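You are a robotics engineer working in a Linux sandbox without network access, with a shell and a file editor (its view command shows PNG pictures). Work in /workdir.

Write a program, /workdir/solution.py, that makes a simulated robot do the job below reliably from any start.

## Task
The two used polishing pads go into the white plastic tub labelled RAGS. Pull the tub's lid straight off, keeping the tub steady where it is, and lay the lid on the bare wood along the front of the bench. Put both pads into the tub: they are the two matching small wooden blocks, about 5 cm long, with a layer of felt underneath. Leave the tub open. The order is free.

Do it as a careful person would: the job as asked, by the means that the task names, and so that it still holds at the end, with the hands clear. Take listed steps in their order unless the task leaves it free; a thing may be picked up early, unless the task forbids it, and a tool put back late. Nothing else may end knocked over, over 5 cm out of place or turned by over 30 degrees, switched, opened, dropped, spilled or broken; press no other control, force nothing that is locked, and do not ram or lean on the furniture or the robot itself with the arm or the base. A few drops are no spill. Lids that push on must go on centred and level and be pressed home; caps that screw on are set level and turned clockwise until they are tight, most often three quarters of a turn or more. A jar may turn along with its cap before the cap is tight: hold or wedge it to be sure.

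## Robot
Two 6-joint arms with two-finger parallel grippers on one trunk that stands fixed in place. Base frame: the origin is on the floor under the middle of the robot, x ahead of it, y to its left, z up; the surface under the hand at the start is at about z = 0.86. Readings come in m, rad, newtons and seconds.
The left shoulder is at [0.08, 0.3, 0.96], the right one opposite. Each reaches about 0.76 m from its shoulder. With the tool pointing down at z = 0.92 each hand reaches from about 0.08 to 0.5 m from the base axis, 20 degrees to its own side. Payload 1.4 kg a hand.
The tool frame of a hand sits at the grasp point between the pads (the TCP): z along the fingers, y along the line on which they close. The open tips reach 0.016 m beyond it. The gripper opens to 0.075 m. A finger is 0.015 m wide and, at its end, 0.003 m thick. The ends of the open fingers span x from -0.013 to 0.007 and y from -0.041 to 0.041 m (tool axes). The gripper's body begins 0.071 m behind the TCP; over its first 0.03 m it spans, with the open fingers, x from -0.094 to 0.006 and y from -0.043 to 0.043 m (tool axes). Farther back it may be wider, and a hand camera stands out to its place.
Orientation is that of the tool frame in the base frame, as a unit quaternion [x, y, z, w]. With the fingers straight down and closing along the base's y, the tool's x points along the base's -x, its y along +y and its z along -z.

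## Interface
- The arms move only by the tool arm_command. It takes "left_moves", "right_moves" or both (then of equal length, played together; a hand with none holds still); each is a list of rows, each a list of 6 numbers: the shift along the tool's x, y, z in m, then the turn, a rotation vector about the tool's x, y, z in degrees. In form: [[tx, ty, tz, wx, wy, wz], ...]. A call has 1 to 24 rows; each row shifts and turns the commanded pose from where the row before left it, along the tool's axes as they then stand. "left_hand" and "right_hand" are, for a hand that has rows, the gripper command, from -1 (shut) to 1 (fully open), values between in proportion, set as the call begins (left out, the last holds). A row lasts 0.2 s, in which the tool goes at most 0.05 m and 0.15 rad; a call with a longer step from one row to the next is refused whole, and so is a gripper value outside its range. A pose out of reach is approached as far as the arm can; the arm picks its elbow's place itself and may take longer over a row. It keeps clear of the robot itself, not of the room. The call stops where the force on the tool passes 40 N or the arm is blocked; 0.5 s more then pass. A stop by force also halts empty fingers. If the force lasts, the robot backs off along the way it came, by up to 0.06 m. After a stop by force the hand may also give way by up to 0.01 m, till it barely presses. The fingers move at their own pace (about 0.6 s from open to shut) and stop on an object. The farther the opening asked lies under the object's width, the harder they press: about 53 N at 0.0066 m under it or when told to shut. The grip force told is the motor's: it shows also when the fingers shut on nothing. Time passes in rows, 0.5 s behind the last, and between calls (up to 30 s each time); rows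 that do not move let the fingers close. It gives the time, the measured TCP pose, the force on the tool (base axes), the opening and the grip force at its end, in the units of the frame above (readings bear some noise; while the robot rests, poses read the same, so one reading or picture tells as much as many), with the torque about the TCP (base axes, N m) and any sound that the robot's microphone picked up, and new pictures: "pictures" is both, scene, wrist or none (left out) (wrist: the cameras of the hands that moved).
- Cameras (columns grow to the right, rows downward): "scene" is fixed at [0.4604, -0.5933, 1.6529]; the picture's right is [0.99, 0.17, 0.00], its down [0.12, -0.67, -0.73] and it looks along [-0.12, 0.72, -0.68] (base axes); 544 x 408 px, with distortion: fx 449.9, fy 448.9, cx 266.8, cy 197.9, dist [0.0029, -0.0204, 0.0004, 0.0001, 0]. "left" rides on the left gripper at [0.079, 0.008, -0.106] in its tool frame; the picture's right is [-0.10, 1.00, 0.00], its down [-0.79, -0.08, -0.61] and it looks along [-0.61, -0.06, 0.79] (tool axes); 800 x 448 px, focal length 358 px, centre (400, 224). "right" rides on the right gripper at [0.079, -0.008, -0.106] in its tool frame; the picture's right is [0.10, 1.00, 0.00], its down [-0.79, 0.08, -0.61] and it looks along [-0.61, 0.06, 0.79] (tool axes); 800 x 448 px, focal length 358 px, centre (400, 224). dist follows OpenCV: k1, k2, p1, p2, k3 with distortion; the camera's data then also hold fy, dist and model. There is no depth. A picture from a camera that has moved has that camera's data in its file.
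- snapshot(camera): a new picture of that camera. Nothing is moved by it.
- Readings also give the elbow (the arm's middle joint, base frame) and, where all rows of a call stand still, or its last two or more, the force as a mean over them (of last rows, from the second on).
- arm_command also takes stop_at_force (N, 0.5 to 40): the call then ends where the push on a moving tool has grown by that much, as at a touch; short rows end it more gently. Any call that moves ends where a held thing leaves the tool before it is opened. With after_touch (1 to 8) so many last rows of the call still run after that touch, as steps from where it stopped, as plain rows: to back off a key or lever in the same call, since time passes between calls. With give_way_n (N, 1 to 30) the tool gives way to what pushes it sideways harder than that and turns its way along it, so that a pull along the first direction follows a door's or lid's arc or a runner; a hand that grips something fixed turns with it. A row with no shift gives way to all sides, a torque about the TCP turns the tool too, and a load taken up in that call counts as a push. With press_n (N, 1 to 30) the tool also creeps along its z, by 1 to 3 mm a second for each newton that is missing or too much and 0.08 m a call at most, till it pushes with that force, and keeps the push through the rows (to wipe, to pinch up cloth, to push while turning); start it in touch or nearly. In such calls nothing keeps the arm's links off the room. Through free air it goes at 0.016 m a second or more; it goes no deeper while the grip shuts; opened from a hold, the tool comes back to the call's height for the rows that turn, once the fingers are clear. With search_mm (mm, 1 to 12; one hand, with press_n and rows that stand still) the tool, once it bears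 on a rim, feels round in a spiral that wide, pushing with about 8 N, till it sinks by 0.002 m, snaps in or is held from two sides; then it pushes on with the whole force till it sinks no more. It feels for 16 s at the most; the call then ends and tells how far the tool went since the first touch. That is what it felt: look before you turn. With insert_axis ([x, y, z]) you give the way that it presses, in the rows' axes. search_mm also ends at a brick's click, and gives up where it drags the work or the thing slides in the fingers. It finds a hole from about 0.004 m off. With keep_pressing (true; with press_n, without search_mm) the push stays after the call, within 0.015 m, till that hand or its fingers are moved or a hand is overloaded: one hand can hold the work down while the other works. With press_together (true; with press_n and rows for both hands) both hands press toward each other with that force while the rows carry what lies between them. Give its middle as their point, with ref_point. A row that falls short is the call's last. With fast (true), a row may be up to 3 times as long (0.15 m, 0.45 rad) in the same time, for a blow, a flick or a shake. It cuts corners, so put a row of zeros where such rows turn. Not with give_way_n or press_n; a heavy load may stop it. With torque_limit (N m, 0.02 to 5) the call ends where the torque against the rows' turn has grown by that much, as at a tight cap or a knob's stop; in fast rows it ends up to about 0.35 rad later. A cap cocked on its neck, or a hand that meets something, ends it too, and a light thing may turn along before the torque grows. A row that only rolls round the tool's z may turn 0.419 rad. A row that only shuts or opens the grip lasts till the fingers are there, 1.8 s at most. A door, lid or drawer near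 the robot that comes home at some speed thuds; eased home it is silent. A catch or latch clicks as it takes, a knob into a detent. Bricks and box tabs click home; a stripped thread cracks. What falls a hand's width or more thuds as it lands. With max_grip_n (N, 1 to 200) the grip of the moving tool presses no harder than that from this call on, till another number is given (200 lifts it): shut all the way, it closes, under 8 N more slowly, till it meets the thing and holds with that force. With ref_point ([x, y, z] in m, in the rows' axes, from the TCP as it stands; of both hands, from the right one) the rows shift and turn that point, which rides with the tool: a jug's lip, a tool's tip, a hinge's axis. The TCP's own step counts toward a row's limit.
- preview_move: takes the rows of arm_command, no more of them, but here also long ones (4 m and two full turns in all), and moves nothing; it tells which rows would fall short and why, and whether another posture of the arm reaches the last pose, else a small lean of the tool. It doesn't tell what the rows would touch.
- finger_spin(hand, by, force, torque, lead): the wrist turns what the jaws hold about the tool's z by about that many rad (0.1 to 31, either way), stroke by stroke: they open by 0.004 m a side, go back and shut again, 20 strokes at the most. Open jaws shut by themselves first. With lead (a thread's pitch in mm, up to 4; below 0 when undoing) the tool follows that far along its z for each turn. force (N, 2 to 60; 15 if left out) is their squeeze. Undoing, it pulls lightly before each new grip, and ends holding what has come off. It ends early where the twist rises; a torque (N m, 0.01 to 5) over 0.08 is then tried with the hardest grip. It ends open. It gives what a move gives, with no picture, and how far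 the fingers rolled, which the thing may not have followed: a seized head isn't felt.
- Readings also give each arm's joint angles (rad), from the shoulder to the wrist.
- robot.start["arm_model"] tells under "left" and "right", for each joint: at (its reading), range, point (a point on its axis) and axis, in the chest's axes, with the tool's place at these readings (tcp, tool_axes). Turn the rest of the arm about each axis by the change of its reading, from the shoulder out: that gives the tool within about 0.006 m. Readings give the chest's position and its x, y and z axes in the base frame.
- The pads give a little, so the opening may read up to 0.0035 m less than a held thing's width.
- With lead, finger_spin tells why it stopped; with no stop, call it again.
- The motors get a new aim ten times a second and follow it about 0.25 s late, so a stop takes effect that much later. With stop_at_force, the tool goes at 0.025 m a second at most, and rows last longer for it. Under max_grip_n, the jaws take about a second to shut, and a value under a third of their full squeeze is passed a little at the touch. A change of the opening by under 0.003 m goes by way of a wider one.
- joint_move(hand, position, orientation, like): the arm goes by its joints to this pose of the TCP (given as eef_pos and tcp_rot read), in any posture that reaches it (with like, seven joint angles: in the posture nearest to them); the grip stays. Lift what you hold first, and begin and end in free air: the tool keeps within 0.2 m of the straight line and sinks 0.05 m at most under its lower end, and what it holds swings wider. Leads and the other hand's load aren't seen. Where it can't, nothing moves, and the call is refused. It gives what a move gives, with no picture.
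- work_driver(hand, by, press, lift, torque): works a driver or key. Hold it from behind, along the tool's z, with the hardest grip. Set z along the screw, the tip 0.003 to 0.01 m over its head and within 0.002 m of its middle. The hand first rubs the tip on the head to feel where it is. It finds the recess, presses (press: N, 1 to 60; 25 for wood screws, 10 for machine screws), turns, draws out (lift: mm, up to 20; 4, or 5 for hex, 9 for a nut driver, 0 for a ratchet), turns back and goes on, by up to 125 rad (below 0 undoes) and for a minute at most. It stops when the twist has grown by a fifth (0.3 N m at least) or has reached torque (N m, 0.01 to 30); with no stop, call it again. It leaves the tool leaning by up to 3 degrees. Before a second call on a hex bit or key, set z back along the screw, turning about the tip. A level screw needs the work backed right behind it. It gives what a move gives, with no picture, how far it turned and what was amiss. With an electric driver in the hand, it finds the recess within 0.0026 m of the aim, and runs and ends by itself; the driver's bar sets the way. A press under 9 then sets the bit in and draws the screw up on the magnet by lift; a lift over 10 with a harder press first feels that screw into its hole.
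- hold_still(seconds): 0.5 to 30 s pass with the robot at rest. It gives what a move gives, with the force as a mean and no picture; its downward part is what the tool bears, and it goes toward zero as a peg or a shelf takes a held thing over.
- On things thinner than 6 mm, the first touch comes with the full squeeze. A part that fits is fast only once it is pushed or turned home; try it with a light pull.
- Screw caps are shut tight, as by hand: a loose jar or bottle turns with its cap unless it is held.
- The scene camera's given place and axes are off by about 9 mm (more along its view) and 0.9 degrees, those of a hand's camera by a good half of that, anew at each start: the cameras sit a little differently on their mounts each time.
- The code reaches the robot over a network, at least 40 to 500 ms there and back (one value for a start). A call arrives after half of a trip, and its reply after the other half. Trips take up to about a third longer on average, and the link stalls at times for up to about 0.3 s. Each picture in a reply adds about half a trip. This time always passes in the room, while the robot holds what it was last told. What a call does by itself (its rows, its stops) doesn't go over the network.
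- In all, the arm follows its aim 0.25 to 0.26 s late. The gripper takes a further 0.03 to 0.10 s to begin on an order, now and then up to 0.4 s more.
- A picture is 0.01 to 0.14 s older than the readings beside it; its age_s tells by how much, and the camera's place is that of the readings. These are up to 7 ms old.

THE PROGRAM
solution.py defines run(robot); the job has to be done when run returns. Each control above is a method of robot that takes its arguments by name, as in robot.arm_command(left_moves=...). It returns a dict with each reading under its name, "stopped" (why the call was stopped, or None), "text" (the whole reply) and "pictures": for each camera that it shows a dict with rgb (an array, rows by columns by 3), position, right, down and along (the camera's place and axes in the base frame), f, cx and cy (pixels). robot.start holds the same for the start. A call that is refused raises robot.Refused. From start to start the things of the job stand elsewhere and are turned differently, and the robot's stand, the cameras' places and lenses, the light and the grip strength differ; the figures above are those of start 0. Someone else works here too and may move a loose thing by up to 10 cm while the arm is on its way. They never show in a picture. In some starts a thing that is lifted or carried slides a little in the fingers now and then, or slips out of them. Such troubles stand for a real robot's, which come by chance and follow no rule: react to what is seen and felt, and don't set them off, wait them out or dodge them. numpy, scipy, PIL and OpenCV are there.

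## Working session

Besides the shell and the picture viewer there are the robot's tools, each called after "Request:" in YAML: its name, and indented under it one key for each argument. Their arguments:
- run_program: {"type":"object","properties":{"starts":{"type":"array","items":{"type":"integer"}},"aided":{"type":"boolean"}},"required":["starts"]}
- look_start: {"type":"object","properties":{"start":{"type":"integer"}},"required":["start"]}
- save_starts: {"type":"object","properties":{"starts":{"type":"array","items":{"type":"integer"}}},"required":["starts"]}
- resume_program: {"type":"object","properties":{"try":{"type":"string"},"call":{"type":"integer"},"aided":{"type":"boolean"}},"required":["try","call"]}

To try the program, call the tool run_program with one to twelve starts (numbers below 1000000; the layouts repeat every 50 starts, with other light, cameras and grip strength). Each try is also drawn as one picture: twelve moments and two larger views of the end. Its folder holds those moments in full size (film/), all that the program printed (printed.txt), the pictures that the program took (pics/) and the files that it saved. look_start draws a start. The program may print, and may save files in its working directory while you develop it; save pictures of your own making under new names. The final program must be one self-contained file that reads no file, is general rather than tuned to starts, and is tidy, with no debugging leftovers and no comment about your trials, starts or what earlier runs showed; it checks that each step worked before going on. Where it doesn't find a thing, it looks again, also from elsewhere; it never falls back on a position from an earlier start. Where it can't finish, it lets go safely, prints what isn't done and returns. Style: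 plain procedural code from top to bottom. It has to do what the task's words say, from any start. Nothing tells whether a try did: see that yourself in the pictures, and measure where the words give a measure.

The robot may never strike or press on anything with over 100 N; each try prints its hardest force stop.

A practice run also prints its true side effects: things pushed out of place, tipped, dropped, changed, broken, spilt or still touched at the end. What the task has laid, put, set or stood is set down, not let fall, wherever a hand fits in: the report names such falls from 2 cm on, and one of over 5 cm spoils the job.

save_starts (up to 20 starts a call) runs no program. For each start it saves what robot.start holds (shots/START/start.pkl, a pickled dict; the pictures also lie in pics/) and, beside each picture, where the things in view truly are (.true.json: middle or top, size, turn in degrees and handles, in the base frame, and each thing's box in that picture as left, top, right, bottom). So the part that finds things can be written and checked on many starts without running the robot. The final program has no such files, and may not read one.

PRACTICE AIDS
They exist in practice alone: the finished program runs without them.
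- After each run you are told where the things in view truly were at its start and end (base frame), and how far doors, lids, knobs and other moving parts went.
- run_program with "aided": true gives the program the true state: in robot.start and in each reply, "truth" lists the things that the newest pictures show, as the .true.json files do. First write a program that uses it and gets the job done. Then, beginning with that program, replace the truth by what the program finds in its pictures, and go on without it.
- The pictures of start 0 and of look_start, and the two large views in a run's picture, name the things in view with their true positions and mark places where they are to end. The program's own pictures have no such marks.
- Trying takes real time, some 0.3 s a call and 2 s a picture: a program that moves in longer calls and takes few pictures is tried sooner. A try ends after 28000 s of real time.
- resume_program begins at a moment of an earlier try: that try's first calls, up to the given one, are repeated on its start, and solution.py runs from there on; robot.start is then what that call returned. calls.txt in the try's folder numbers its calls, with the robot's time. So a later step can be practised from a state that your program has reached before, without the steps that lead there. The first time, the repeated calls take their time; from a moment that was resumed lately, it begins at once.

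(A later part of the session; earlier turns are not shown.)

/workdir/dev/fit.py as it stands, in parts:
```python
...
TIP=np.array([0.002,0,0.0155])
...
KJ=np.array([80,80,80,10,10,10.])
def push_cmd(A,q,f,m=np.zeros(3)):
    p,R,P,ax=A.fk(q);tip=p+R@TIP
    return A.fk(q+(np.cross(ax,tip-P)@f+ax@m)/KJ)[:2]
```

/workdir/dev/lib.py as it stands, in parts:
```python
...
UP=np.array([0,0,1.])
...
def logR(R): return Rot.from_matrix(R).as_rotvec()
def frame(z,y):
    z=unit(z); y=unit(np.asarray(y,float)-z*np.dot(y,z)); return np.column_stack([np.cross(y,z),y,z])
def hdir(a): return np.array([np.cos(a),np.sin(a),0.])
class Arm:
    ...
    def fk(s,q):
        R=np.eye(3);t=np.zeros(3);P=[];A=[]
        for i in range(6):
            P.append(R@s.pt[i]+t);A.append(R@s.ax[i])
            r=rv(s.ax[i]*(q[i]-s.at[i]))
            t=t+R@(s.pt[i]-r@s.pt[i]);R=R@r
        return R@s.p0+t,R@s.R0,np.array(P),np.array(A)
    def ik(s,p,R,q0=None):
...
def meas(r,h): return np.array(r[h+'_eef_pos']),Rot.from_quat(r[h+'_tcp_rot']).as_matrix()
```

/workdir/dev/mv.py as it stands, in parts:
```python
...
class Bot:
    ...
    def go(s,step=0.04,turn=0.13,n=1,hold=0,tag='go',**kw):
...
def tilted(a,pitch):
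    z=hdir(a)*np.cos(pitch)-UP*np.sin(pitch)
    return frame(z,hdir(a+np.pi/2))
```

View /workdir/m.png

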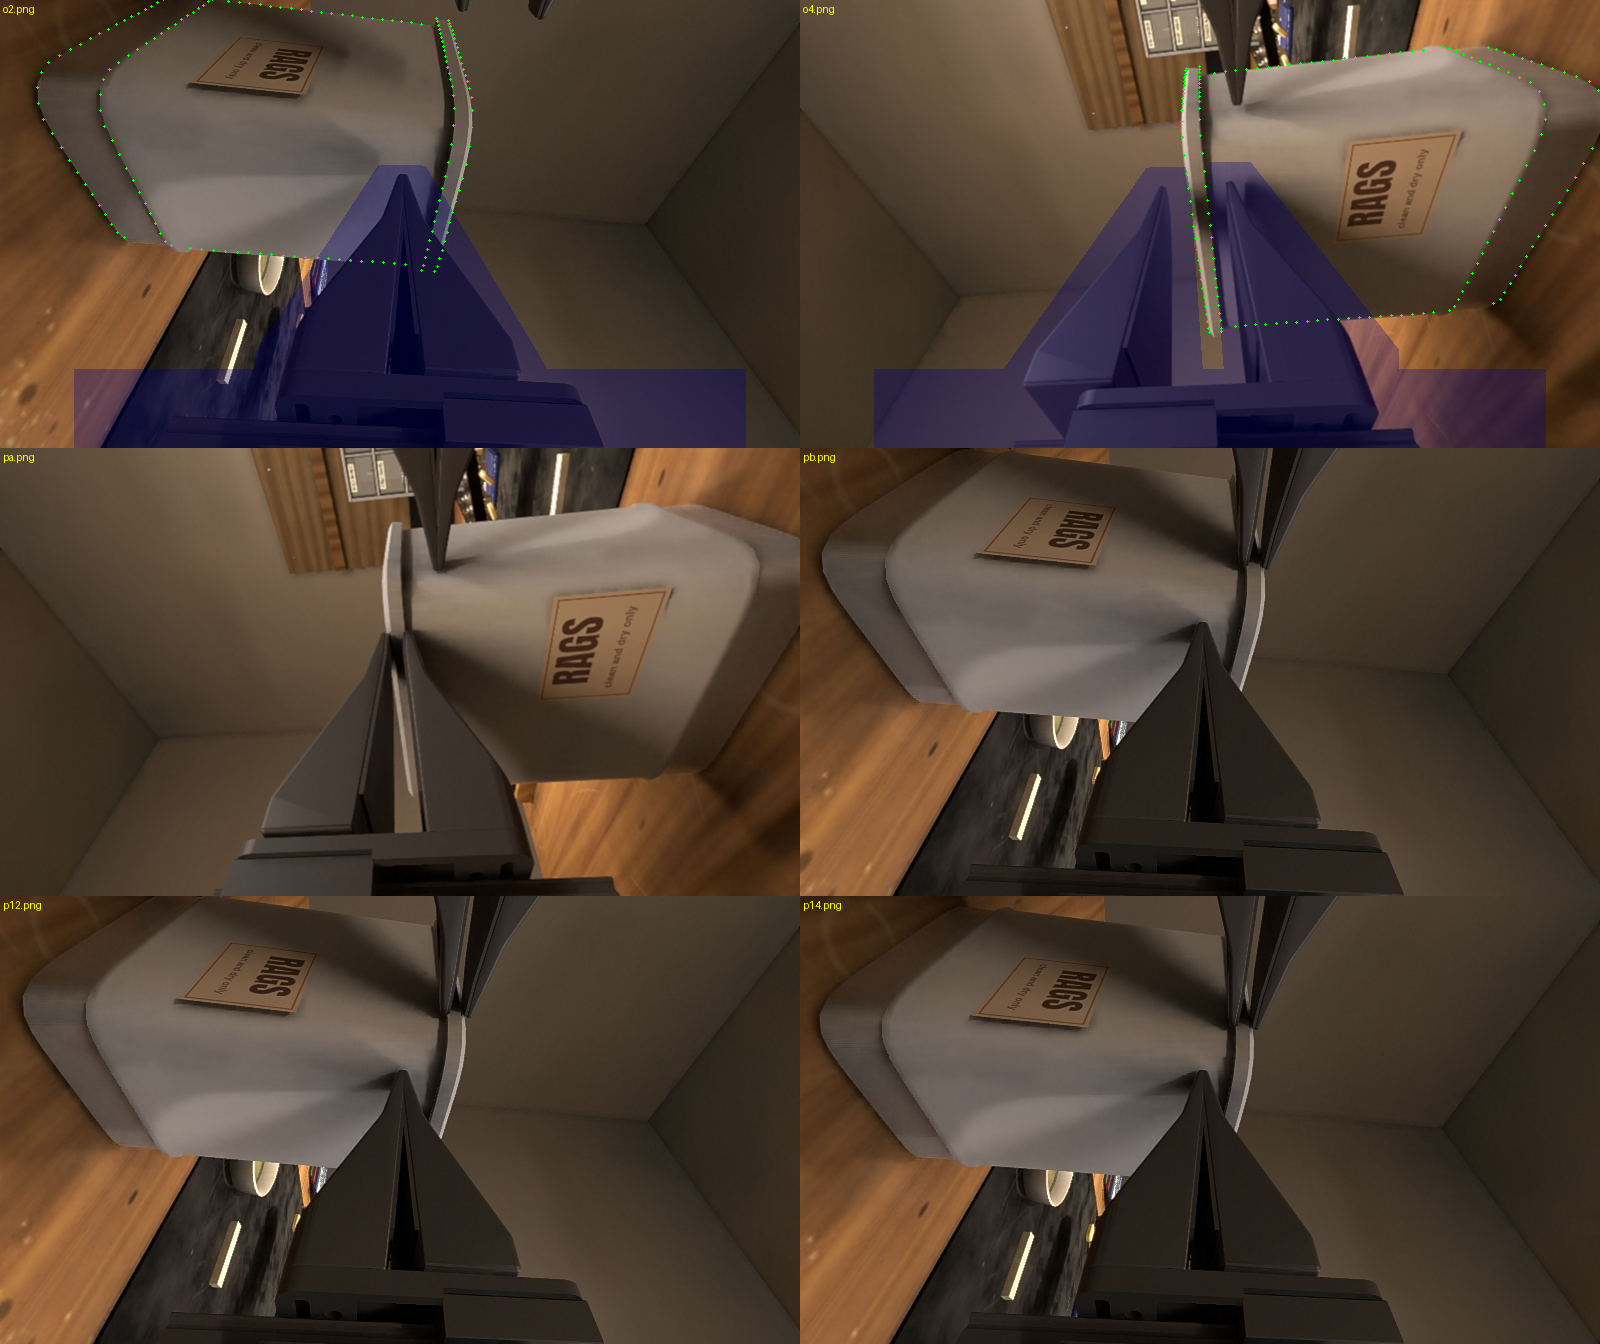

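```bash
cd /workdir; ls; ls dev runs; cat dev/mk.sh; cat dev/lib.py dev/mv.py
```

```text
dev
m.png
m0.png
m1.png
pics
runs
shots
solution.py
start0
tab.py
dev:
e1.py
e2.py
e3.py
e4.py
e5.py
e6.py
fit.py
lib.py
mk.sh
mont.py
mv.py
t1.py
t2.py
t3.py
t4.py
t5.py
t6.py
t7.py
vis.py

runs:
003_start0
004_start0
005_start0
006_start0
007_start0
008_start0
009_start0
#!/bin/bash
cd /workdir/dev; cat lib.py mv.py "$@" > ../solution.py
import numpy as np, cv2, pickle, time
from scipy.spatial.transform import Rotation as Rot
np.set_printoptions(precision=4, suppress=True, linewidth=160)
UP=np.array([0,0,1.])
def unit(v):
    v=np.asarray(v,float); return v/np.linalg.norm(v)
def rv(v): return cv2.Rodrigues(np.asarray(v,float))[0]
def logR(R): return Rot.from_matrix(R).as_rotvec()
def frame(z,y):
    z=unit(z); y=unit(np.asarray(y,float)-z*np.dot(y,z)); return np.column_stack([np.cross(y,z),y,z])
def hdir(a): return np.array([np.cos(a),np.sin(a),0.])
class Arm:
    def __init__(s,start,h):
        m=start['arm_model'][h]; k=[0,1,3,4,5,6]
        s.at=np.array(m['at'])[k]; s.rng=np.array(m['range'])[k]
        c=np.array(start['chest position'])
        s.pt=np.array(m['point'])[k]+c; s.ax=np.array([unit(m['axis'][i]) for i in k])
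        s.p0=np.array(m['tcp'])+c; s.R0=Rot.from_matrix(np.array(m['tool_axes']).T).as_matrix()
    def fk(s,q):
        R=np.eye(3);t=np.zeros(3);P=[];A=[]
        for i in range(6):
            P.append(R@s.pt[i]+t);A.append(R@s.ax[i])
            r=rv(s.ax[i]*(q[i]-s.at[i]))
            t=t+R@(s.pt[i]-r@s.pt[i]);R=R@r
        return R@s.p0+t,R@s.R0,np.array(P),np.array(A)
    def ik(s,p,R,q0=None):
        q=(s.at if q0 is None else np.array(q0)).copy()
        for it in range(80):
            pp,RR,P,A=s.fk(q)
            e=np.r_[p-pp,0.2*logR(R@RR.T)]
            if np.linalg.norm(e)<1e-4: break
            J=np.vstack([np.cross(A,pp-P).T,0.2*A.T])
            d=J.T@np.linalg.solve(J@J.T+1e-4*np.eye(6),e)
            d*=min(1,0.4/np.abs(d).max())
            q=np.clip(q+d,s.rng[:,0],s.rng[:,1])
        return q,np.linalg.norm(e),min((q-s.rng[:,0]).min(),(s.rng[:,1]-q).min())
def q7(q): return [float(v) for v in np.insert(q,2,0.)]
def meas(r,h): return np.array(r[h+'_eef_pos']),Rot.from_quat(r[h+'_tcp_rot']).as_matrix()
from PIL import Image
class Bot:
    def __init__(s,robot):
        s.r=robot; s.last=robot.start; s.n=0; s.hands=["left","right"]
        s.cmd={h:meas(robot.start,h) for h in ('left','right')}
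    def show(s,r,tag=''):
        s.last=r
        o=f"[{tag}] t={r['t']} stop={r['stopped']}"
        for h in ('left','right'):
            if h not in s.hands: continue
            p,R=meas(r,h)
            o+=f"\n   {h} p={p} dp={(p-s.cmd[h][0])*1000} dR={np.degrees(logR(R@s.cmd[h][1].T)).round(1)} F={r[h+'_wrist_force']} T={r[h+'_torque']} w={r[h+'_gripper_width']} g={r[h+'_grip_force']}"
        print(o)
        return r
    def jm(s,h,p,R,like=None):
        kw={} if like is None else dict(like=q7(like))
        r=s.r.joint_move(hand=h,position=[float(v) for v in p],orientation=[float(v) for v in Rot.from_matrix(R).as_quat()],**kw)
        s.cmd[h]=(np.array(p,float),R)
        return s.show(r,'jm '+h)
    def go(s,step=0.04,turn=0.13,n=1,hold=0,tag='go',**kw):
        T={h:kw.pop(h) for h in ('left','right') if h in kw}
        T={h:(np.array(t[0],float) if t[0] is not None else s.cmd[h][0],t[1] if t[1] is not None else s.cmd[h][1]) for h,t in T.items()}
        for h,(p,R) in T.items():
            n=max(n,int(np.ceil(np.linalg.norm(p-s.cmd[h][0])/step)),int(np.ceil(np.linalg.norm(logR(s.cmd[h][1].T@R))/turn)))
        rows={}
        for h,(p,R) in T.items():
            p0,R0=s.cmd[h]; w=logR(R0.T@R)/n; d=(p-p0)/n
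            rows[h]=[[float(v) for v in np.r_[(R0@rv(w*i)).T@d,np.degrees(w)]] for i in range(n)]+[[0.]*6]*hold
            s.cmd[h]=(p,R)
        N=n+hold
        for i in range(0,N,24):
            k=dict(kw)
            if i+24<N: k.pop('pictures',None)
            r=s.r.arm_command(**{h+'_moves':v[i:i+24] for h,v in rows.items()},**k)
            if r['stopped']: break
        return s.show(r,tag)
    def snap(s,c,name):
        r=s.r.snapshot(camera=c); P=r['pictures'][c]
        Image.fromarray(P['rgb']).save(name+'.png')
        pickle.dump(dict(pic=P,last={k:v for k,v in s.last.items() if k!='pictures'},truth=r.get('truth')),open(name+'.pkl','wb'))
        return P
def truth(r,name):
    t=r['truth']
    if isinstance(t,dict): t=t.get('things',t)
    for x in t:
        if x['name']==name: return x
def tt(r):
    print('     TRUE',[(t['name'][6:],t['centre'],t['yaw'],t['tilt']) for t in r['truth'] if 'tub' in t['name']])
def tilted(a,pitch):
    z=hdir(a)*np.cos(pitch)-UP*np.sin(pitch)
    return frame(z,hdir(a+np.pi/2))
```

```bash
cd /workdir; cat dev/vis.py dev/fit.py dev/e6.py; cat dev/mont.py tab.py
```

```text
def camRt(P):
    R=np.column_stack([P['right'],P['down'],P['along']]).astype(float)
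    return Rot.from_matrix(R).as_matrix(),np.array(P['position'],float)
def project(P,X,Rt=None):
    R,t=Rt or camRt(P)
    c=(np.asarray(X)-t)@R
    x=c[...,:2]/np.maximum(c[...,2:],1e-3)
    if 'dist' in P:
        k=P['dist'];r2=np.minimum((x**2).sum(-1,keepdims=True),1.5)
        x=x*(1+k[0]*r2+k[1]*r2*r2)
    return x*[P['f'],P.get('fy',P['f'])]+[P['cx'],P['cy']]
def rrect(a,b,r,z,step=0.004):
    pts=[];nr=[]
    for k,(sx,sy) in enumerate([(1,1),(-1,1),(-1,-1),(1,-1)]):
        for t in np.linspace(0,np.pi/2,7)+k*np.pi/2:
            n=np.array([np.cos(t),np.sin(t),0]);pts.append([sx*(a-r),sy*(b-r),z]+r*n);nr.append(n)
        L=2*((a if k%2==0 else b)-r);d=np.array([-n[1],n[0],0]);p=pts[-1];m=int(L/step)
        for i in range(1,m): pts.append(p+d*L*i/m);nr.append(n)
    return np.array(pts),np.array(nr)
SH=dict(lr=0.022,lz=0.150,lt=0.157,ba=0.0628,bb=0.0452,br=0.012,ra=0.0646,rb=0.0462,rr=0.0178,rz=0.0232,fa=0.0622,fb=0.0452,fr=0.018)
def loop(a,b,r,z,m=(14,9),k=5):
    pts=[];nr=[]
    for i,(sx,sy) in enumerate([(1,1),(-1,1),(-1,-1),(1,-1)]):
        t=(np.arange(k)+0.5)/k*np.pi/2+i*np.pi/2
        n=np.c_[np.cos(t),np.sin(t),0*t];c=np.array([sx*(a-r),sy*(b-r),z])
        pts.append(c+r*n);nr.append(n)
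        n=hdir((i+1)*np.pi/2);d=np.array([-n[1],n[0],0]);L=2*((a,b)[i%2]-r);M=m[i%2]
        pts.append(c+r*n+d*L*((np.arange(M)+0.5)/M)[:,None]);nr.append(np.tile(n,(M,1)))
    return np.vstack(pts),np.vstack(nr)
def tub_edges(eye,S=SH):
    X=[];T=[]
    for i,(a,b,r,z) in enumerate([(0.068,0.05,S['lr'],S['lt']),(0.068,0.05,S['lr'],S['lz']),(S['ra'],S['rb'],S['rr'],S['rz']),(S['fa'],S['fb'],S['fr'],0)]):
        p,n=loop(a,b,r,z)
        vis=((eye-p)*n).sum(1)>0.01
        if i==0 and eye[2]>z+0.012: vis[:]=True
        X.append(np.c_[p,vis]);T.append(np.cross(UP,n))
    p,n=loop(S['ba'],S['bb'],S['br'],0,k=30)
    e=np.arctan2(*(p-eye)[:,1::-1].T)-np.arctan2(-eye[1],-eye[0]);e=(e+np.pi)%(2*np.pi)-np.pi
    for j in (e.argmax(),e.argmin()):
        z=np.linspace(0.03,0.142,20)
        X.append(np.c_[p[j]+z[:,None]*UP,np.ones(20)]);T.append(np.tile(UP,(20,1)))
    X=np.vstack(X)
    return X[:,:3],np.vstack(T),X[:,3]>0
def finger_mask(P,p,R,w,grow=16):
    m=np.zeros(P['rgb'].shape[:2],np.uint8)
    for s in (1,-1):
        V=[[x,s*(w/2+y),z] for x,y,z in [(0.006,0,0.016),(0.006,0.003,0.016),(-0.008,0,0.016),(-0.09,0,-0.06),(0.006,0,-0.065),(0.006,0.028,-0.065),(-0.09,0.028,-0.06)]]
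        cv2.fillConvexPoly(m,cv2.convexHull(project(P,p+np.array(V)@R.T).astype(np.int32)),1)
    m[385:,90:730]=1
    return cv2.dilate(m,np.ones((2*grow+1,)*2,np.uint8))>0
def grads(rgb,s=0.9):
    L=np.log(cv2.GaussianBlur(rgb.astype(np.float32),(0,0),s)+25)
    return cv2.Sobel(L,cv2.CV_32F,1,0)/8,cv2.Sobel(L,cv2.CV_32F,0,1)/8
def sample(im,u):
    u=np.asarray(u,np.float32)
    return cv2.remap(im,u.reshape(u.shape[0],-1,2),None,cv2.INTER_LINEAR).reshape(u.shape[:-1]+im.shape[2:])
def normals(P,X,T,Rt):
    u=project(P,X,Rt);d=project(P,X+T*1e-3,Rt)-u;d/=np.linalg.norm(d,axis=1,keepdims=True)+1e-9
    return u,np.c_[-d[:,1],d[:,0]]
def profile(G,u,n,rad):
    s=np.arange(-rad,rad+0.1,0.5);U=u[:,None]+s[None,:,None]*n[:,None]
    gx,gy=sample(G[0],U),sample(G[1],U)
    a=np.linalg.norm(gx*n[:,None,0,None]+gy*n[:,None,1,None],axis=2)
    b=np.linalg.norm(gx*n[:,None,1,None]-gy*n[:,None,0,None],axis=2)
    return s,np.maximum(a-b,0)
def match(G,u,n,rad):
    s,a=profile(G,u,n,rad+1)
    peak=(a>=np.roll(a,1,1))&(a>=np.roll(a,-1,1));peak[:,[0,-1]]=False
    q=np.where(peak,a/(a+0.04),0)*np.exp(-0.5*(s/(0.6*rad))**2)
    j=np.clip(q.argmax(1),1,len(s)-2);i=np.arange(len(u))
    l,c,r=a[i,j-1],a[i,j],a[i,j+1]
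    return s[j]+0.25*np.clip((r-l)/np.maximum(2*c-l-r,1e-6),-1,1),q[i,j]
def free(mask,u):
    H,W=mask.shape;v=np.clip(u,0,[W-1,H-1]).astype(int)
    return (u>2).all(1)&(u<[W-3,H-3]).all(1)&~mask[v[:,1],v[:,0]]
def moved(Rt,x):
    return rv(x[:3])@Rt[0],Rt[1]+x[3:6]
def refine(P,G,mask,Rt0,x,rads=(8,6,4,3,2,2),S=SH,prior=(0.07,0.015)):
    x=x.copy();Wp=np.diag([1/prior[0]]*3+[1/prior[1]]*3)
    for rad in rads:
        Rt=moved(Rt0,x);X,T,vis=tub_edges(Rt[1],S);u,n=normals(P,X,T,Rt);ok=vis&free(mask,u)
        X,u,n=X[ok],u[ok],n[ok]
        if len(X)<20: return x,0,0
        d,q=match(G,u,n,rad)
        J=np.array([((project(P,X,moved(Rt0,x+1e-5*e))-u)*n).sum(1)/1e-5 for e in np.eye(6)]).T
        dx=np.zeros(6)
        for _ in range(4):
            w=q/(1+((d-J@dx)/(0.35*rad))**2)
            dx=np.linalg.solve(J.T@(J*w[:,None])+Wp@Wp*4,J.T@(w*d)-Wp@Wp@x*4)
        x+=dx
    return x,(q*np.exp(-0.5*(d-J@dx)**2)).mean(),len(X)
def coarse(P,G,mask,Rt0,reach=48,top=16):
    maps=[]
    for k in range(8):
        c,s=np.cos(k*np.pi/8),np.sin(k*np.pi/8)
        a=np.maximum(np.linalg.norm(G[0]*c+G[1]*s,axis=2)-np.linalg.norm(G[0]*s-G[1]*c,axis=2),0)
        a=cv2.GaussianBlur(cv2.dilate(a/(a+0.04),np.ones((3,3))),(0,0),1.5);a[mask]=0.2
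        maps.append(cv2.copyMakeBorder(a,100,100,100,100,cv2.BORDER_CONSTANT,value=0.2))
    maps=np.array(maps)
    X,T,vis=tub_edges(Rt0[1]);X,T=X[vis],T[vis]
    view=X.mean(0)-Rt0[1];dist=np.linalg.norm(view);view/=dist;e1=unit(np.cross(view,UP));e2=np.cross(view,e1)
    g=np.arange(-reach,reach+1,3)/P['f'];cand=[]
    A,B=[v.ravel() for v in np.meshgrid(g,g)]
    for roll in np.radians([-6,-3,0,3,6]):
        for dd in (-0.02,-0.01,0,0.01,0.02):
            x=np.r_[view*roll,view*dd];u,n=normals(P,X,T,moved(Rt0,x))
            k=np.round(np.arctan2(n[:,1],n[:,0])/(np.pi/8)).astype(int)%8
            d1=project(P,X,moved(Rt0,x+np.r_[e1*0.01,0,0,0]))-u;d2=project(P,X,moved(Rt0,x+np.r_[e2*0.01,0,0,0]))-u
            U=u+100+(A[:,None,None]*d1+B[:,None,None]*d2)*100
            U=np.clip(U,0,[maps.shape[2]-1,maps.shape[1]-1]).astype(int)
            sc=maps[k,U[...,1],U[...,0]].mean(1)
            for j in np.argsort(-sc)[:3]: cand.append((sc[j],x+np.r_[e1*A[j]+e2*B[j],0,0,0]))
    cand.sort(key=lambda c:-c[0])
    return [c[1] for c in cand[:top]]
def fit_tub(P,tub,yaw,mask,S=SH):
    Rz=rv([0,0,yaw]);R,t=camRt(P);Rt0=(Rz.T@R,Rz.T@(t-tub));G=grads(P['rgb'])
    res=[refine(P,G,mask,Rt0,x,S=S) for x in coarse(P,G,mask,Rt0)]
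    x,sc,n=max(res,key=lambda r:r[1])
    return Rt0,x,sc,n,G
def draw(P,Rt,mask,S=SH,k=1):
    im=P['rgb'].copy();im[mask]=(im[mask]*0.7+[0,0,40]).astype(np.uint8);im=cv2.resize(im,None,fx=k,fy=k,interpolation=cv2.INTER_CUBIC)
    X,T,vis=tub_edges(Rt[1],S)
    for u in project(P,X[vis],Rt): cv2.circle(im,tuple(int(round((v+0.5)*k-0.5)) for v in u),1,(0,255,0),-1)
    return im
FV=np.array([[-0.0306,0,-0.021],[-0.0165,0,0.0011],[-0.0042,0,0.0148],[0.0076,0,0.0157],[0.0079,0.0021,0.0129],[0.0079,0.0068,-0.0132],[0.0079,0.016,-0.0355]])
TIP=np.array([0.002,0,0.0155])
def outline(w):
    X=[];T=[]
    for s in (-1,1):
        W=(FV+[0,w/2,0])*[1,s,1]
        for a,b,n in zip(W,W[1:],[8,6,4,2,7,8]):
            X.append(a+(b-a)*((np.arange(n)+0.5)/n)[:,None]);T.append(np.tile(unit(b-a),(n,1)))
    return np.vstack(X),np.vstack(T)
def calib_mount(r,h):
    P=r['pictures'][h];p,R=meas(r,h);Rc,t=camRt(P);Rt0=(R.T@Rc,R.T@(t-p));G=grads(P['rgb'])
    X,T=outline(r[h+'_gripper_width']);u,n=normals(P,X,T,Rt0)
    s,a=profile(G,u,n,50);a=cv2.GaussianBlur(a/(a+0.04),(9,1),2)
    J=np.array([((project(P,X,moved(Rt0,1e-5*e))-u)*n).sum(1)/1e-5 for e in np.eye(6)]).T
    g=np.arange(-0.015,0.0151,0.00075);C=np.array(np.meshgrid(g,g,g)).reshape(3,-1).T
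    k=np.clip(np.round((C@J[:,3:].T+50)*2),0,len(s)-1).astype(int)
    x=np.r_[0,0,0,C[a[np.arange(len(u)),k].mean(1).argmax()]]
    W=np.diag([1/0.007**2]*3+[1/0.005**2]*3)*0.25
    for rad in (4,3,2,2):
        u,n=normals(P,X,T,moved(Rt0,x));d,q=match(G,u,n,rad)
        x+=np.linalg.solve(J.T@(J*q[:,None])+W,J.T@(q*d)-W@x)
    return moved(Rt0,x),q.mean(),x
KJ=np.array([80,80,80,10,10,10.])
def push_cmd(A,q,f,m=np.zeros(3)):
    p,R,P,ax=A.fk(q);tip=p+R@TIP
    return A.fk(q+(np.cross(ax,tip-P)@f+ax@m)/KJ)[:2]
def run(robot):
    B=Bot(robot)
    st=pickle.load(open('/workdir/shots/0/start.pkl','rb'))
    A={h:Arm(st,h) for h in ('left','right')}
    M={h:calib_mount(st,h) for h in A};print([m[1:] for m in M.values()])
    c=np.array([0.524,0.17,0]); yaw=np.radians(2)
    n1=hdir(yaw);n2=hdir(yaw+np.pi/2)
    corner=c-n1*0.045-n2*0.063
    RA=frame(n1,-UP); RB=frame(hdir(np.radians(85)),UP)
    a=corner+n2*0.02+UP*1.0135; b=corner+n1*0.02+UP*0.995
    B.cmd={'left':(a-RA[:,2]*0.04,RA),'right':(b-RB[:,2]*0.04,RB)}
    cnt=[0]
    def S():
        r=robot.snapshot(camera='scene'); tt(r); return r
    def locate(h):
        cnt[0]+=1
        P=B.snap(h,f'v{cnt[0]}');p,R=meas(B.last,h)
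        mask=finger_mask(P,p,R,B.last[h+'_gripper_width'])
        tub=c+UP*0.86;y=yaw+np.pi/2
        Rt0,x,sc,N,G=fit_tub(P,tub,y,mask);Rt=moved(Rt0,x);Rz=rv([0,0,y])
        Image.fromarray(draw(P,Rt,mask)).save(f'o{cnt[0]}.png')
        Rw=Rz@Rt[0]@M[h][0][0].T;pw=Rz@Rt[1]+tub-Rw@M[h][0][1]
        print('  locate',h,sc,N,(pw-p)*1000,np.degrees(logR(Rw@R.T)))
        return pw-p,Rw@R.T
    def reach(h,tip,Rd,e,n=3,**kw):
        R=e[1].T@Rd;p=tip-Rd@TIP-e[0]
        for i in range(n):
            pm,Rm=meas(B.last,h)
            if np.linalg.norm(p-pm)<0.0012: break
            B.go(**{h:(B.cmd[h][0]+p-pm,R@Rm.T@B.cmd[h][1])},step=0.005,hold=2,**kw)
    B.hands=['right'];e=locate('right');reach('right',b-n2*0.012,RB,e);eb=locate('right');reach('right',b-n2*0.008,RB,eb)
    B.hands=['left'];e=locate('left');reach('left',a-n1*0.012,RA,e);e=locate('left');reach('left',a-n1*0.008,RA,e);reach('left',a+n1*0.001,RA,e,n=1)
    S()
    B.go(left=(None,None),left_hand=-1,hold=4);S()
    B.hands=['right'];reach('right',b+n2*0.002,RB,eb,n=1);S()
    B.hands=['left','right']
    B.snap('left','pa');B.snap('right','pb')
    q={h:A[h].ik(*meas(B.last,h),np.delete(B.last[h+'_joint angles'],2))[0] for h in A}
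    for N,F in [(4,0),(8,0),(10,3),(12,5),(14,7),(16,9),(18,11),(20,13),(22,15)]:
        f=n2*N-UP*F
        print('N,F',N,F)
        r=B.go(left=push_cmd(A['left'],q['left'],-f,-np.cross(b-a,f)),right=push_cmd(A['right'],q['right'],f),n=4,hold=2,step=0.005)
        print([l for l in r['text'].split('\n') if 'sound' in l or 'mean' in l])
        t=S();B.snap('right',f'p{N}')
        if r['stopped'] or truth(t,'white tub lid')['centre'][2]>1.03: break
import sys
from PIL import Image, ImageDraw
out,cols,w=sys.argv[1],int(sys.argv[2]),int(sys.argv[3])
ims=[Image.open(f).convert('RGB') for f in sys.argv[4:]]
ims=[i.resize((w,int(i.height*w/i.width)),Image.LANCZOS) for i in ims]
h=max(i.height for i in ims)
W=Image.new('RGB',(w*cols,h*((len(ims)+cols-1)//cols)))
for k,i in enumerate(ims):
    ImageDraw.Draw(i).text((3,3),'/'.join(sys.argv[4+k].split('/')[-2:]),fill=(255,255,0))
    W.paste(i,(w*(k%cols),h*(k//cols)))
W.save(out)
import json,pickle,glob,os
for s in sorted(int(x) for x in os.listdir('shots')):
    T={}
    for c in ['scene','left','right']:
        for t in json.load(open(f'shots/{s}/pics/000_{c}.true.json'))['things']: T.setdefault(t['name'],t)
    d=pickle.load(open(f'shots/{s}/start.pkl','rb'))
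    o=f'{s:2d} '
    for n in ['white tub','white tub lid','felt oil pad','felt wax pad']:
        t=T.get(n)
        o+= f"{t['centre']} {t['yaw']} {t['size'] if n!='felt wax pad' else ''}| " if t else 'none |'
    print(o, d['pictures']['scene']['position'], T.get('oil dish',{}).get('centre'))
```

View /workdir/start0/pics/000_scene.png

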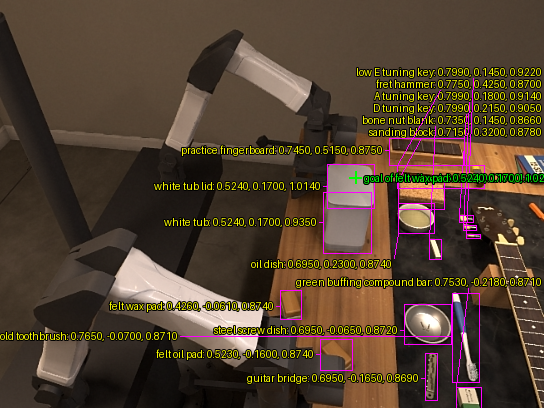

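```bash
cd /workdir; ls runs/009_start0 runs/009_start0/film; cat runs/009_start0/printed.txt | tail -50; cat runs/009_start0/calls.txt | tail -30
```

```text
runs/009_start0:
calls.txt
film
film.png
o1.png
o2.png
o3.png
o4.png
p10.pkl
p10.png
p12.pkl
p12.png
p14.pkl
p14.png
p4.pkl
p4.png
p8.pkl
p8.png
pa.pkl
pa.png
pb.pkl
pb.png
pics
printed.txt
solution.py
v1.pkl
v1.png
v2.pkl
v2.png
v3.pkl
v3.png
v4.pkl
v4.png

runs/009_start0/film:
00_0s.png
01_5s.png
02_16s.png
03_22s.png
04_28s.png
05_35s.png
06_38s.png
07_42s.png
08_45s.png
09_48s.png
10_55s.png
11_55s.png
[go] t=26.9 stop=None
   left p=[0.462  0.1261 1.008 ] dp=[-2.5947 -0.1869 -0.2643] dR=[-0.1 -0.3  0.3] F=[-4.6, 1.2, 1.5] T=[0.05, 0.04, 0.06] w=0.0227 g=0.1
[go] t=28.2 stop=None
   left p=[0.4639 0.1259 1.0049] dp=[-1.637  -0.7141 -5.4287] dR=[ 0.5  0.5 -0.1] F=[-1.2, -0.8, -2.2] T=[0.0, -0.07, 0.04] w=0.0227 g=0.0
[go] t=29.6 stop=None
   left p=[0.4634 0.1267 1.0102] dp=[-1.1793 -0.4414 -5.293 ] dR=[ 0.8  0.7 -0.2] F=[-0.4, 0.1, -2.4] T=[-0.02, -0.01, 0.01] w=0.0227 g=0.1
  locate left 0.6112089316586806 138 [-8.5132  0.1928  3.5329] [ 0.2043 -1.1267  0.6882]
[go] t=32.1 stop=None
   left p=[0.4652 0.1266 1.015 ] dp=[-1.4651 -0.2829 -0.2601] dR=[ 0.4  0.2 -0.1] F=[-1.5, 1.2, 1.8] T=[0.04, 0.04, 0.0] w=0.0227 g=0.1
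[go] t=33.5 stop=None
   left p=[0.4665 0.1268 1.0103] dp=[-0.4508  0.0755  0.0728] dR=[ 0.2 -0.   0.1] F=[-0.8, 0.2, 1.2] T=[-0.01, 0.01, 0.04] w=0.0227 g=0.1
[go] t=35.0 stop=None
   left p=[0.4719 0.1263 1.0113] dp=[-3.0311 -0.3801  1.4058] dR=[-0.1 -0.4  0.1] F=[-3.8, 0.5, 1.2] T=[-0.03, -0.02, 0.07] w=0.0227 g=0.0
     TRUE [('tub', [0.526, 0.17, 0.935], -87.0, 0), ('tub lid', [0.526, 0.17, 1.014], -87.0, 0)]
[go] t=37.4 stop=None
   left p=[0.4725 0.1259 1.0105] dp=[-2.4311 -0.7801  0.6058] dR=[-0.1 -0.2 -0. ] F=[-1.4, 0.3, 0.2] T=[-0.01, -0.09, 0.02] w=0.0058 g=52.9
     TRUE [('tub', [0.527, 0.169, 0.935], -86.0, 0), ('tub lid', [0.527, 0.17, 1.014], -86.0, 0)]
[go] t=39.1 stop=None
   right p=[0.5165 0.0934 0.9895] dp=[ 1.2184 -6.753  -4.4584] dR=[-0.4  0.8 -0.3] F=[-3.9, -3.5, -0.7] T=[0.04, 0.01, 0.05] w=0.0 g=40.7
     TRUE [('tub', [0.527, 0.172, 0.935], -86.0, 0), ('tub lid', [0.527, 0.172, 1.014], -86.0, 0)]
N,F 4 0
[go] t=42.2 stop=None
   left p=[0.4723 0.1249 1.0109] dp=[ 5.9478 20.293  -3.0909] dR=[0.6 0.2 5.1] F=[0.4, 1.9, -3.1] T=[0.0, -0.12, 0.23] w=0.0058 g=52.8
   right p=[0.5164 0.094  0.9897] dp=[  7.3111 -10.4766  -0.3487] dR=[-0.   0.1 -0.8] F=[0.2, -3.1, -0.2] T=[0.02, -0.04, 0.07] w=0.0 g=40.6
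['left_mean force: [0.59, 0.84, -2.76]', 'right_mean force: [-1.2, -4.61, 0.02]']
     TRUE [('tub', [0.527, 0.172, 0.935], -86.0, 0), ('tub lid', [0.528, 0.172, 1.014], -86.0, 0)]
N,F 8 0
[go] t=44.9 stop=None
   left p=[0.4716 0.1233 1.0111] dp=[13.9823 41.0511 -6.2518] dR=[ 1.2  0.7 10.7] F=[0.0, 7.0, -2.0] T=[0.06, -0.11, 0.16] w=0.0058 g=53.3
   right p=[0.5158 0.0946 0.9896] dp=[ 14.3916 -20.8037  -1.0075] dR=[-0.1  0.3 -1.6] F=[2.9, -6.9, 0.2] T=[0.0, 0.04, 0.08] w=0.0 g=40.5
['left_mean force: [0.43, 7.23, -1.9]', 'right_mean force: [4.27, -5.87, -0.09]']
     TRUE [('tub', [0.527, 0.172, 0.935], -86.0, 0), ('tub lid', [0.528, 0.172, 1.014], -86.0, 0)]
N,F 10 3
[go] t=48.2 stop=None
   left p=[0.4717 0.1229 1.0126] dp=[ 19.0191  51.5099 -41.9999] dR=[ 5.3  6.8 13.5] F=[-0.5, 7.7, -5.3] T=[0.06, -0.1, 0.31] w=0.0058 g=52.7
   right p=[0.5151 0.0954 0.9885] dp=[ 18.6255 -24.7209  19.1197] dR=[ 1.6 -2.4 -1.7] F=[-2.1, -9.6, 3.6] T=[0.04, 0.04, 0.02] w=0.0 g=40.4
['left_mean force: [-0.54, 8.36, -7.3]', 'right_mean force: [-1.89, -10.16, 2.78]']
     TRUE [('tub', [0.527, 0.172, 0.935], -86.0, 1), ('tub lid', [0.528, 0.172, 1.014], -86.0, 1)]
N,F 12 5
[go] t=51.1 stop=None
   left p=[0.4713 0.1222 1.0137] dp=[ 26.061   60.1631 -66.2003] dR=[ 7.7 11.  16.5] F=[-0.6, 10.6, -4.6] T=[0.23, 0.19, 0.37] w=0.0058 g=52.8
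   right p=[0.5147 0.0959 0.9883] dp=[ 23.3711 -28.8312  33.0306] dR=[ 2.9 -4.2 -2.1] F=[0.3, -10.6, 5.1] T=[0.01, 0.07, 0.06] w=0.0 g=40.9
['left_mean force: [-0.99, 11.04, -3.93]', 'right_mean force: [-0.16, -11.5, 6.01]']
     TRUE [('tub', [0.526, 0.173, 0.936], -85.0, 1), ('tub lid', [0.527, 0.172, 1.014], -85.0, 1)]
N,F 14 7
[go] t=54.7 stop=stopped in row 8 (left hand): the arm was blocked (hand on something outside); the commanded pose is now the measured one
   left p=[0.4737 0.1301 1.0099] dp=[ 37.8844  76.0945 -94.9582] dR=[11.  16.  22.1] F=[0.3, -0.1, 0.0] T=[0.12, 0.11, 0.09] w=0.0058 g=52.7
   right p=[0.513  0.0968 0.9917] dp=[ 27.2589 -32.2454  50.5629] dR=[ 4.9 -6.4 -1.6] F=[1.4, 1.1, -0.5] T=[0.06, -0.05, 0.06] w=0.0 g=40.9
['left_mean force: [-3.13, 13.73, -5.88]', 'right_mean force: [-3.39, -15.04, 6.97]']
     TRUE [('tub', [0.527, 0.176, 0.935], -84.0, 0), ('tub lid', [0.527, 0.176, 1.014], -84.0, 0)]
21 23.9 s snapshot
22 26.9 s arm_command
23 28.2 s arm_command
24 29.6 s arm_command
25 29.8 s snapshot
26 32.1 s arm_command
27 33.5 s arm_command
28 35.0 s arm_command
29 35.1 s snapshot
30 37.4 s arm_command
31 37.6 s snapshot
32 39.1 s arm_command
33 39.2 s snapshot
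34 39.4 s snapshot
35 39.9 s snapshot
36 42.2 s arm_command
37 42.4 s snapshot
38 42.6 s snapshot
39 44.9 s arm_command
40 45.1 s snapshot
41 45.3 s snapshot
42 48.2 s arm_command
43 48.4 s snapshot
44 48.6 s snapshot
45 51.1 s arm_command
46 51.4 s snapshot
47 51.6 s snapshot
48 54.7 s arm_command
49 54.8 s snapshot
50 55.0 s snapshot
```

```bash
cd /workdir/dev; cat > t8.py <<'E'
exec(open('lib.py').read());exec(open('mv.py').read());exec(open('vis.py').read());exec(open('fit.py').read())
st=pickle.load(open('/workdir/shots/0/start.pkl','rb'))
A={h:Arm(st,h) for h in ('left','right')}
print(A['left'].rng.T, A['left'].pt, A['left'].ax, A['left'].p0)
d=pickle.load(open('/workdir/runs/009_start0/pb.pkl','rb'))['last']
q={h:np.delete(d[h+'_joint angles'],2) for h in A};print(q)
c=np.array([0.524,0.17,0]); yaw=np.radians(2)
n1=hdir(yaw);n2=hdir(yaw+np.pi/2)
corner=c-n1*0.045-n2*0.063
a=corner+n2*0.02+UP*1.0135; b=corner+n1*0.02+UP*0.995
for N,F in [(12,5),(14,7)]:
    f=n2*N-UP*F
    p,R,P,ax=A['left'].fk(q['left']);tip=p+R@TIP
    print((np.cross(ax,tip-P)@-f+ax@-np.cross(b-a,f))/KJ)
E
python3 t8.py
```

```text
[[-2.5831 -1.5359  0.0349 -1.5359  0.0349 -2.0595]
 [ 3.0194  2.0595  3.0543  1.5359  3.1067  2.0595]] [[0.0601 0.3001 0.919 ]
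 [0.0801 0.3    0.9599]
 [0.1983 0.2994 1.1959]
 [0.441  0.2982 1.127 ]
 [0.4804 0.298  1.053 ]
 [0.4409 0.2983 1.0177]] [[ 0.      0.     -1.    ]
 [ 0.0049  1.      0.    ]
 [ 0.0049  1.      0.    ]
 [ 0.0049  1.      0.    ]
 [ 1.     -0.0049 -0.0003]
 [ 0.0003 -0.0029  1.    ]] [0.3969 0.2992 0.8867]
{'left': array([ 0.496,  0.154,  2.616, -1.178,  2.093,  1.59 ]), 'right': array([ 0.431,  0.967,  1.311, -0.656,  0.51 ,  1.555])}
[ 0.0663 -0.0268 -0.0441 -0.155  -0.2416  0.0542]
[ 0.0774 -0.0381 -0.0577 -0.2137 -0.2818  0.071 ]
```

```bash
cd /workdir/dev; cat > e7.py <<'E'
def run(robot):
    B=Bot(robot);B.hands=[]
    B.show=lambda r,tag='':(setattr(B,'last',r),r)[1]
    A={h:Arm(robot.start,h) for h in ('left','right')}
    h='right'
    for pitch,roll,ext in [(0.55,1,0),(0.55,1,1),(1.2,0,0)]:
        z=np.array([np.cos(pitch),0,-np.sin(pitch)])
        R=frame(z,UP) if roll else tilted(0,pitch)
        B.go(right=(np.array([0.46,-0.36,0.96]),tilted(0,1.0)),right_hand=-1)
        B.go(right=(np.array([0.50,-0.36,0.94]),R))
        B.go(right=(np.array([0.50,-0.36,0.868]),R),step=0.01)
        q=np.delete(B.last[h+'_joint angles'],2)
        for F in np.arange(2,34,1.5):
            f=-UP*F+np.array([0.45*F*ext,0,0])
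            c=push_cmd(A[h],q,f)
            qc=A[h].ik(*c,q)[0]
            r=B.go(right=c,step=0.01,hold=1)
            if not r['stopped']: pm,Rm=meas(r,h);qm=np.delete(r[h+'_joint angles'],2)
            o=f"F={F} lag={np.linalg.norm(c[0]-pm):.3f} ang={np.linalg.norm(logR(c[1]@Rm.T)):.2f} dq={(qc-qm).round(2)} f={r[h+'_wrist_force']} {r['stopped']}"
            if r['stopped']: print(prev);print(o);B.cmd[h]=meas(r,h);break
            prev=o
        else: print(o)
        p,R=meas(B.last,h)
        B.go(right=(p+UP*0.06,R),step=0.02)
E
./mk.sh vis.py fit.py e7.py
```

```text
(no output)
```

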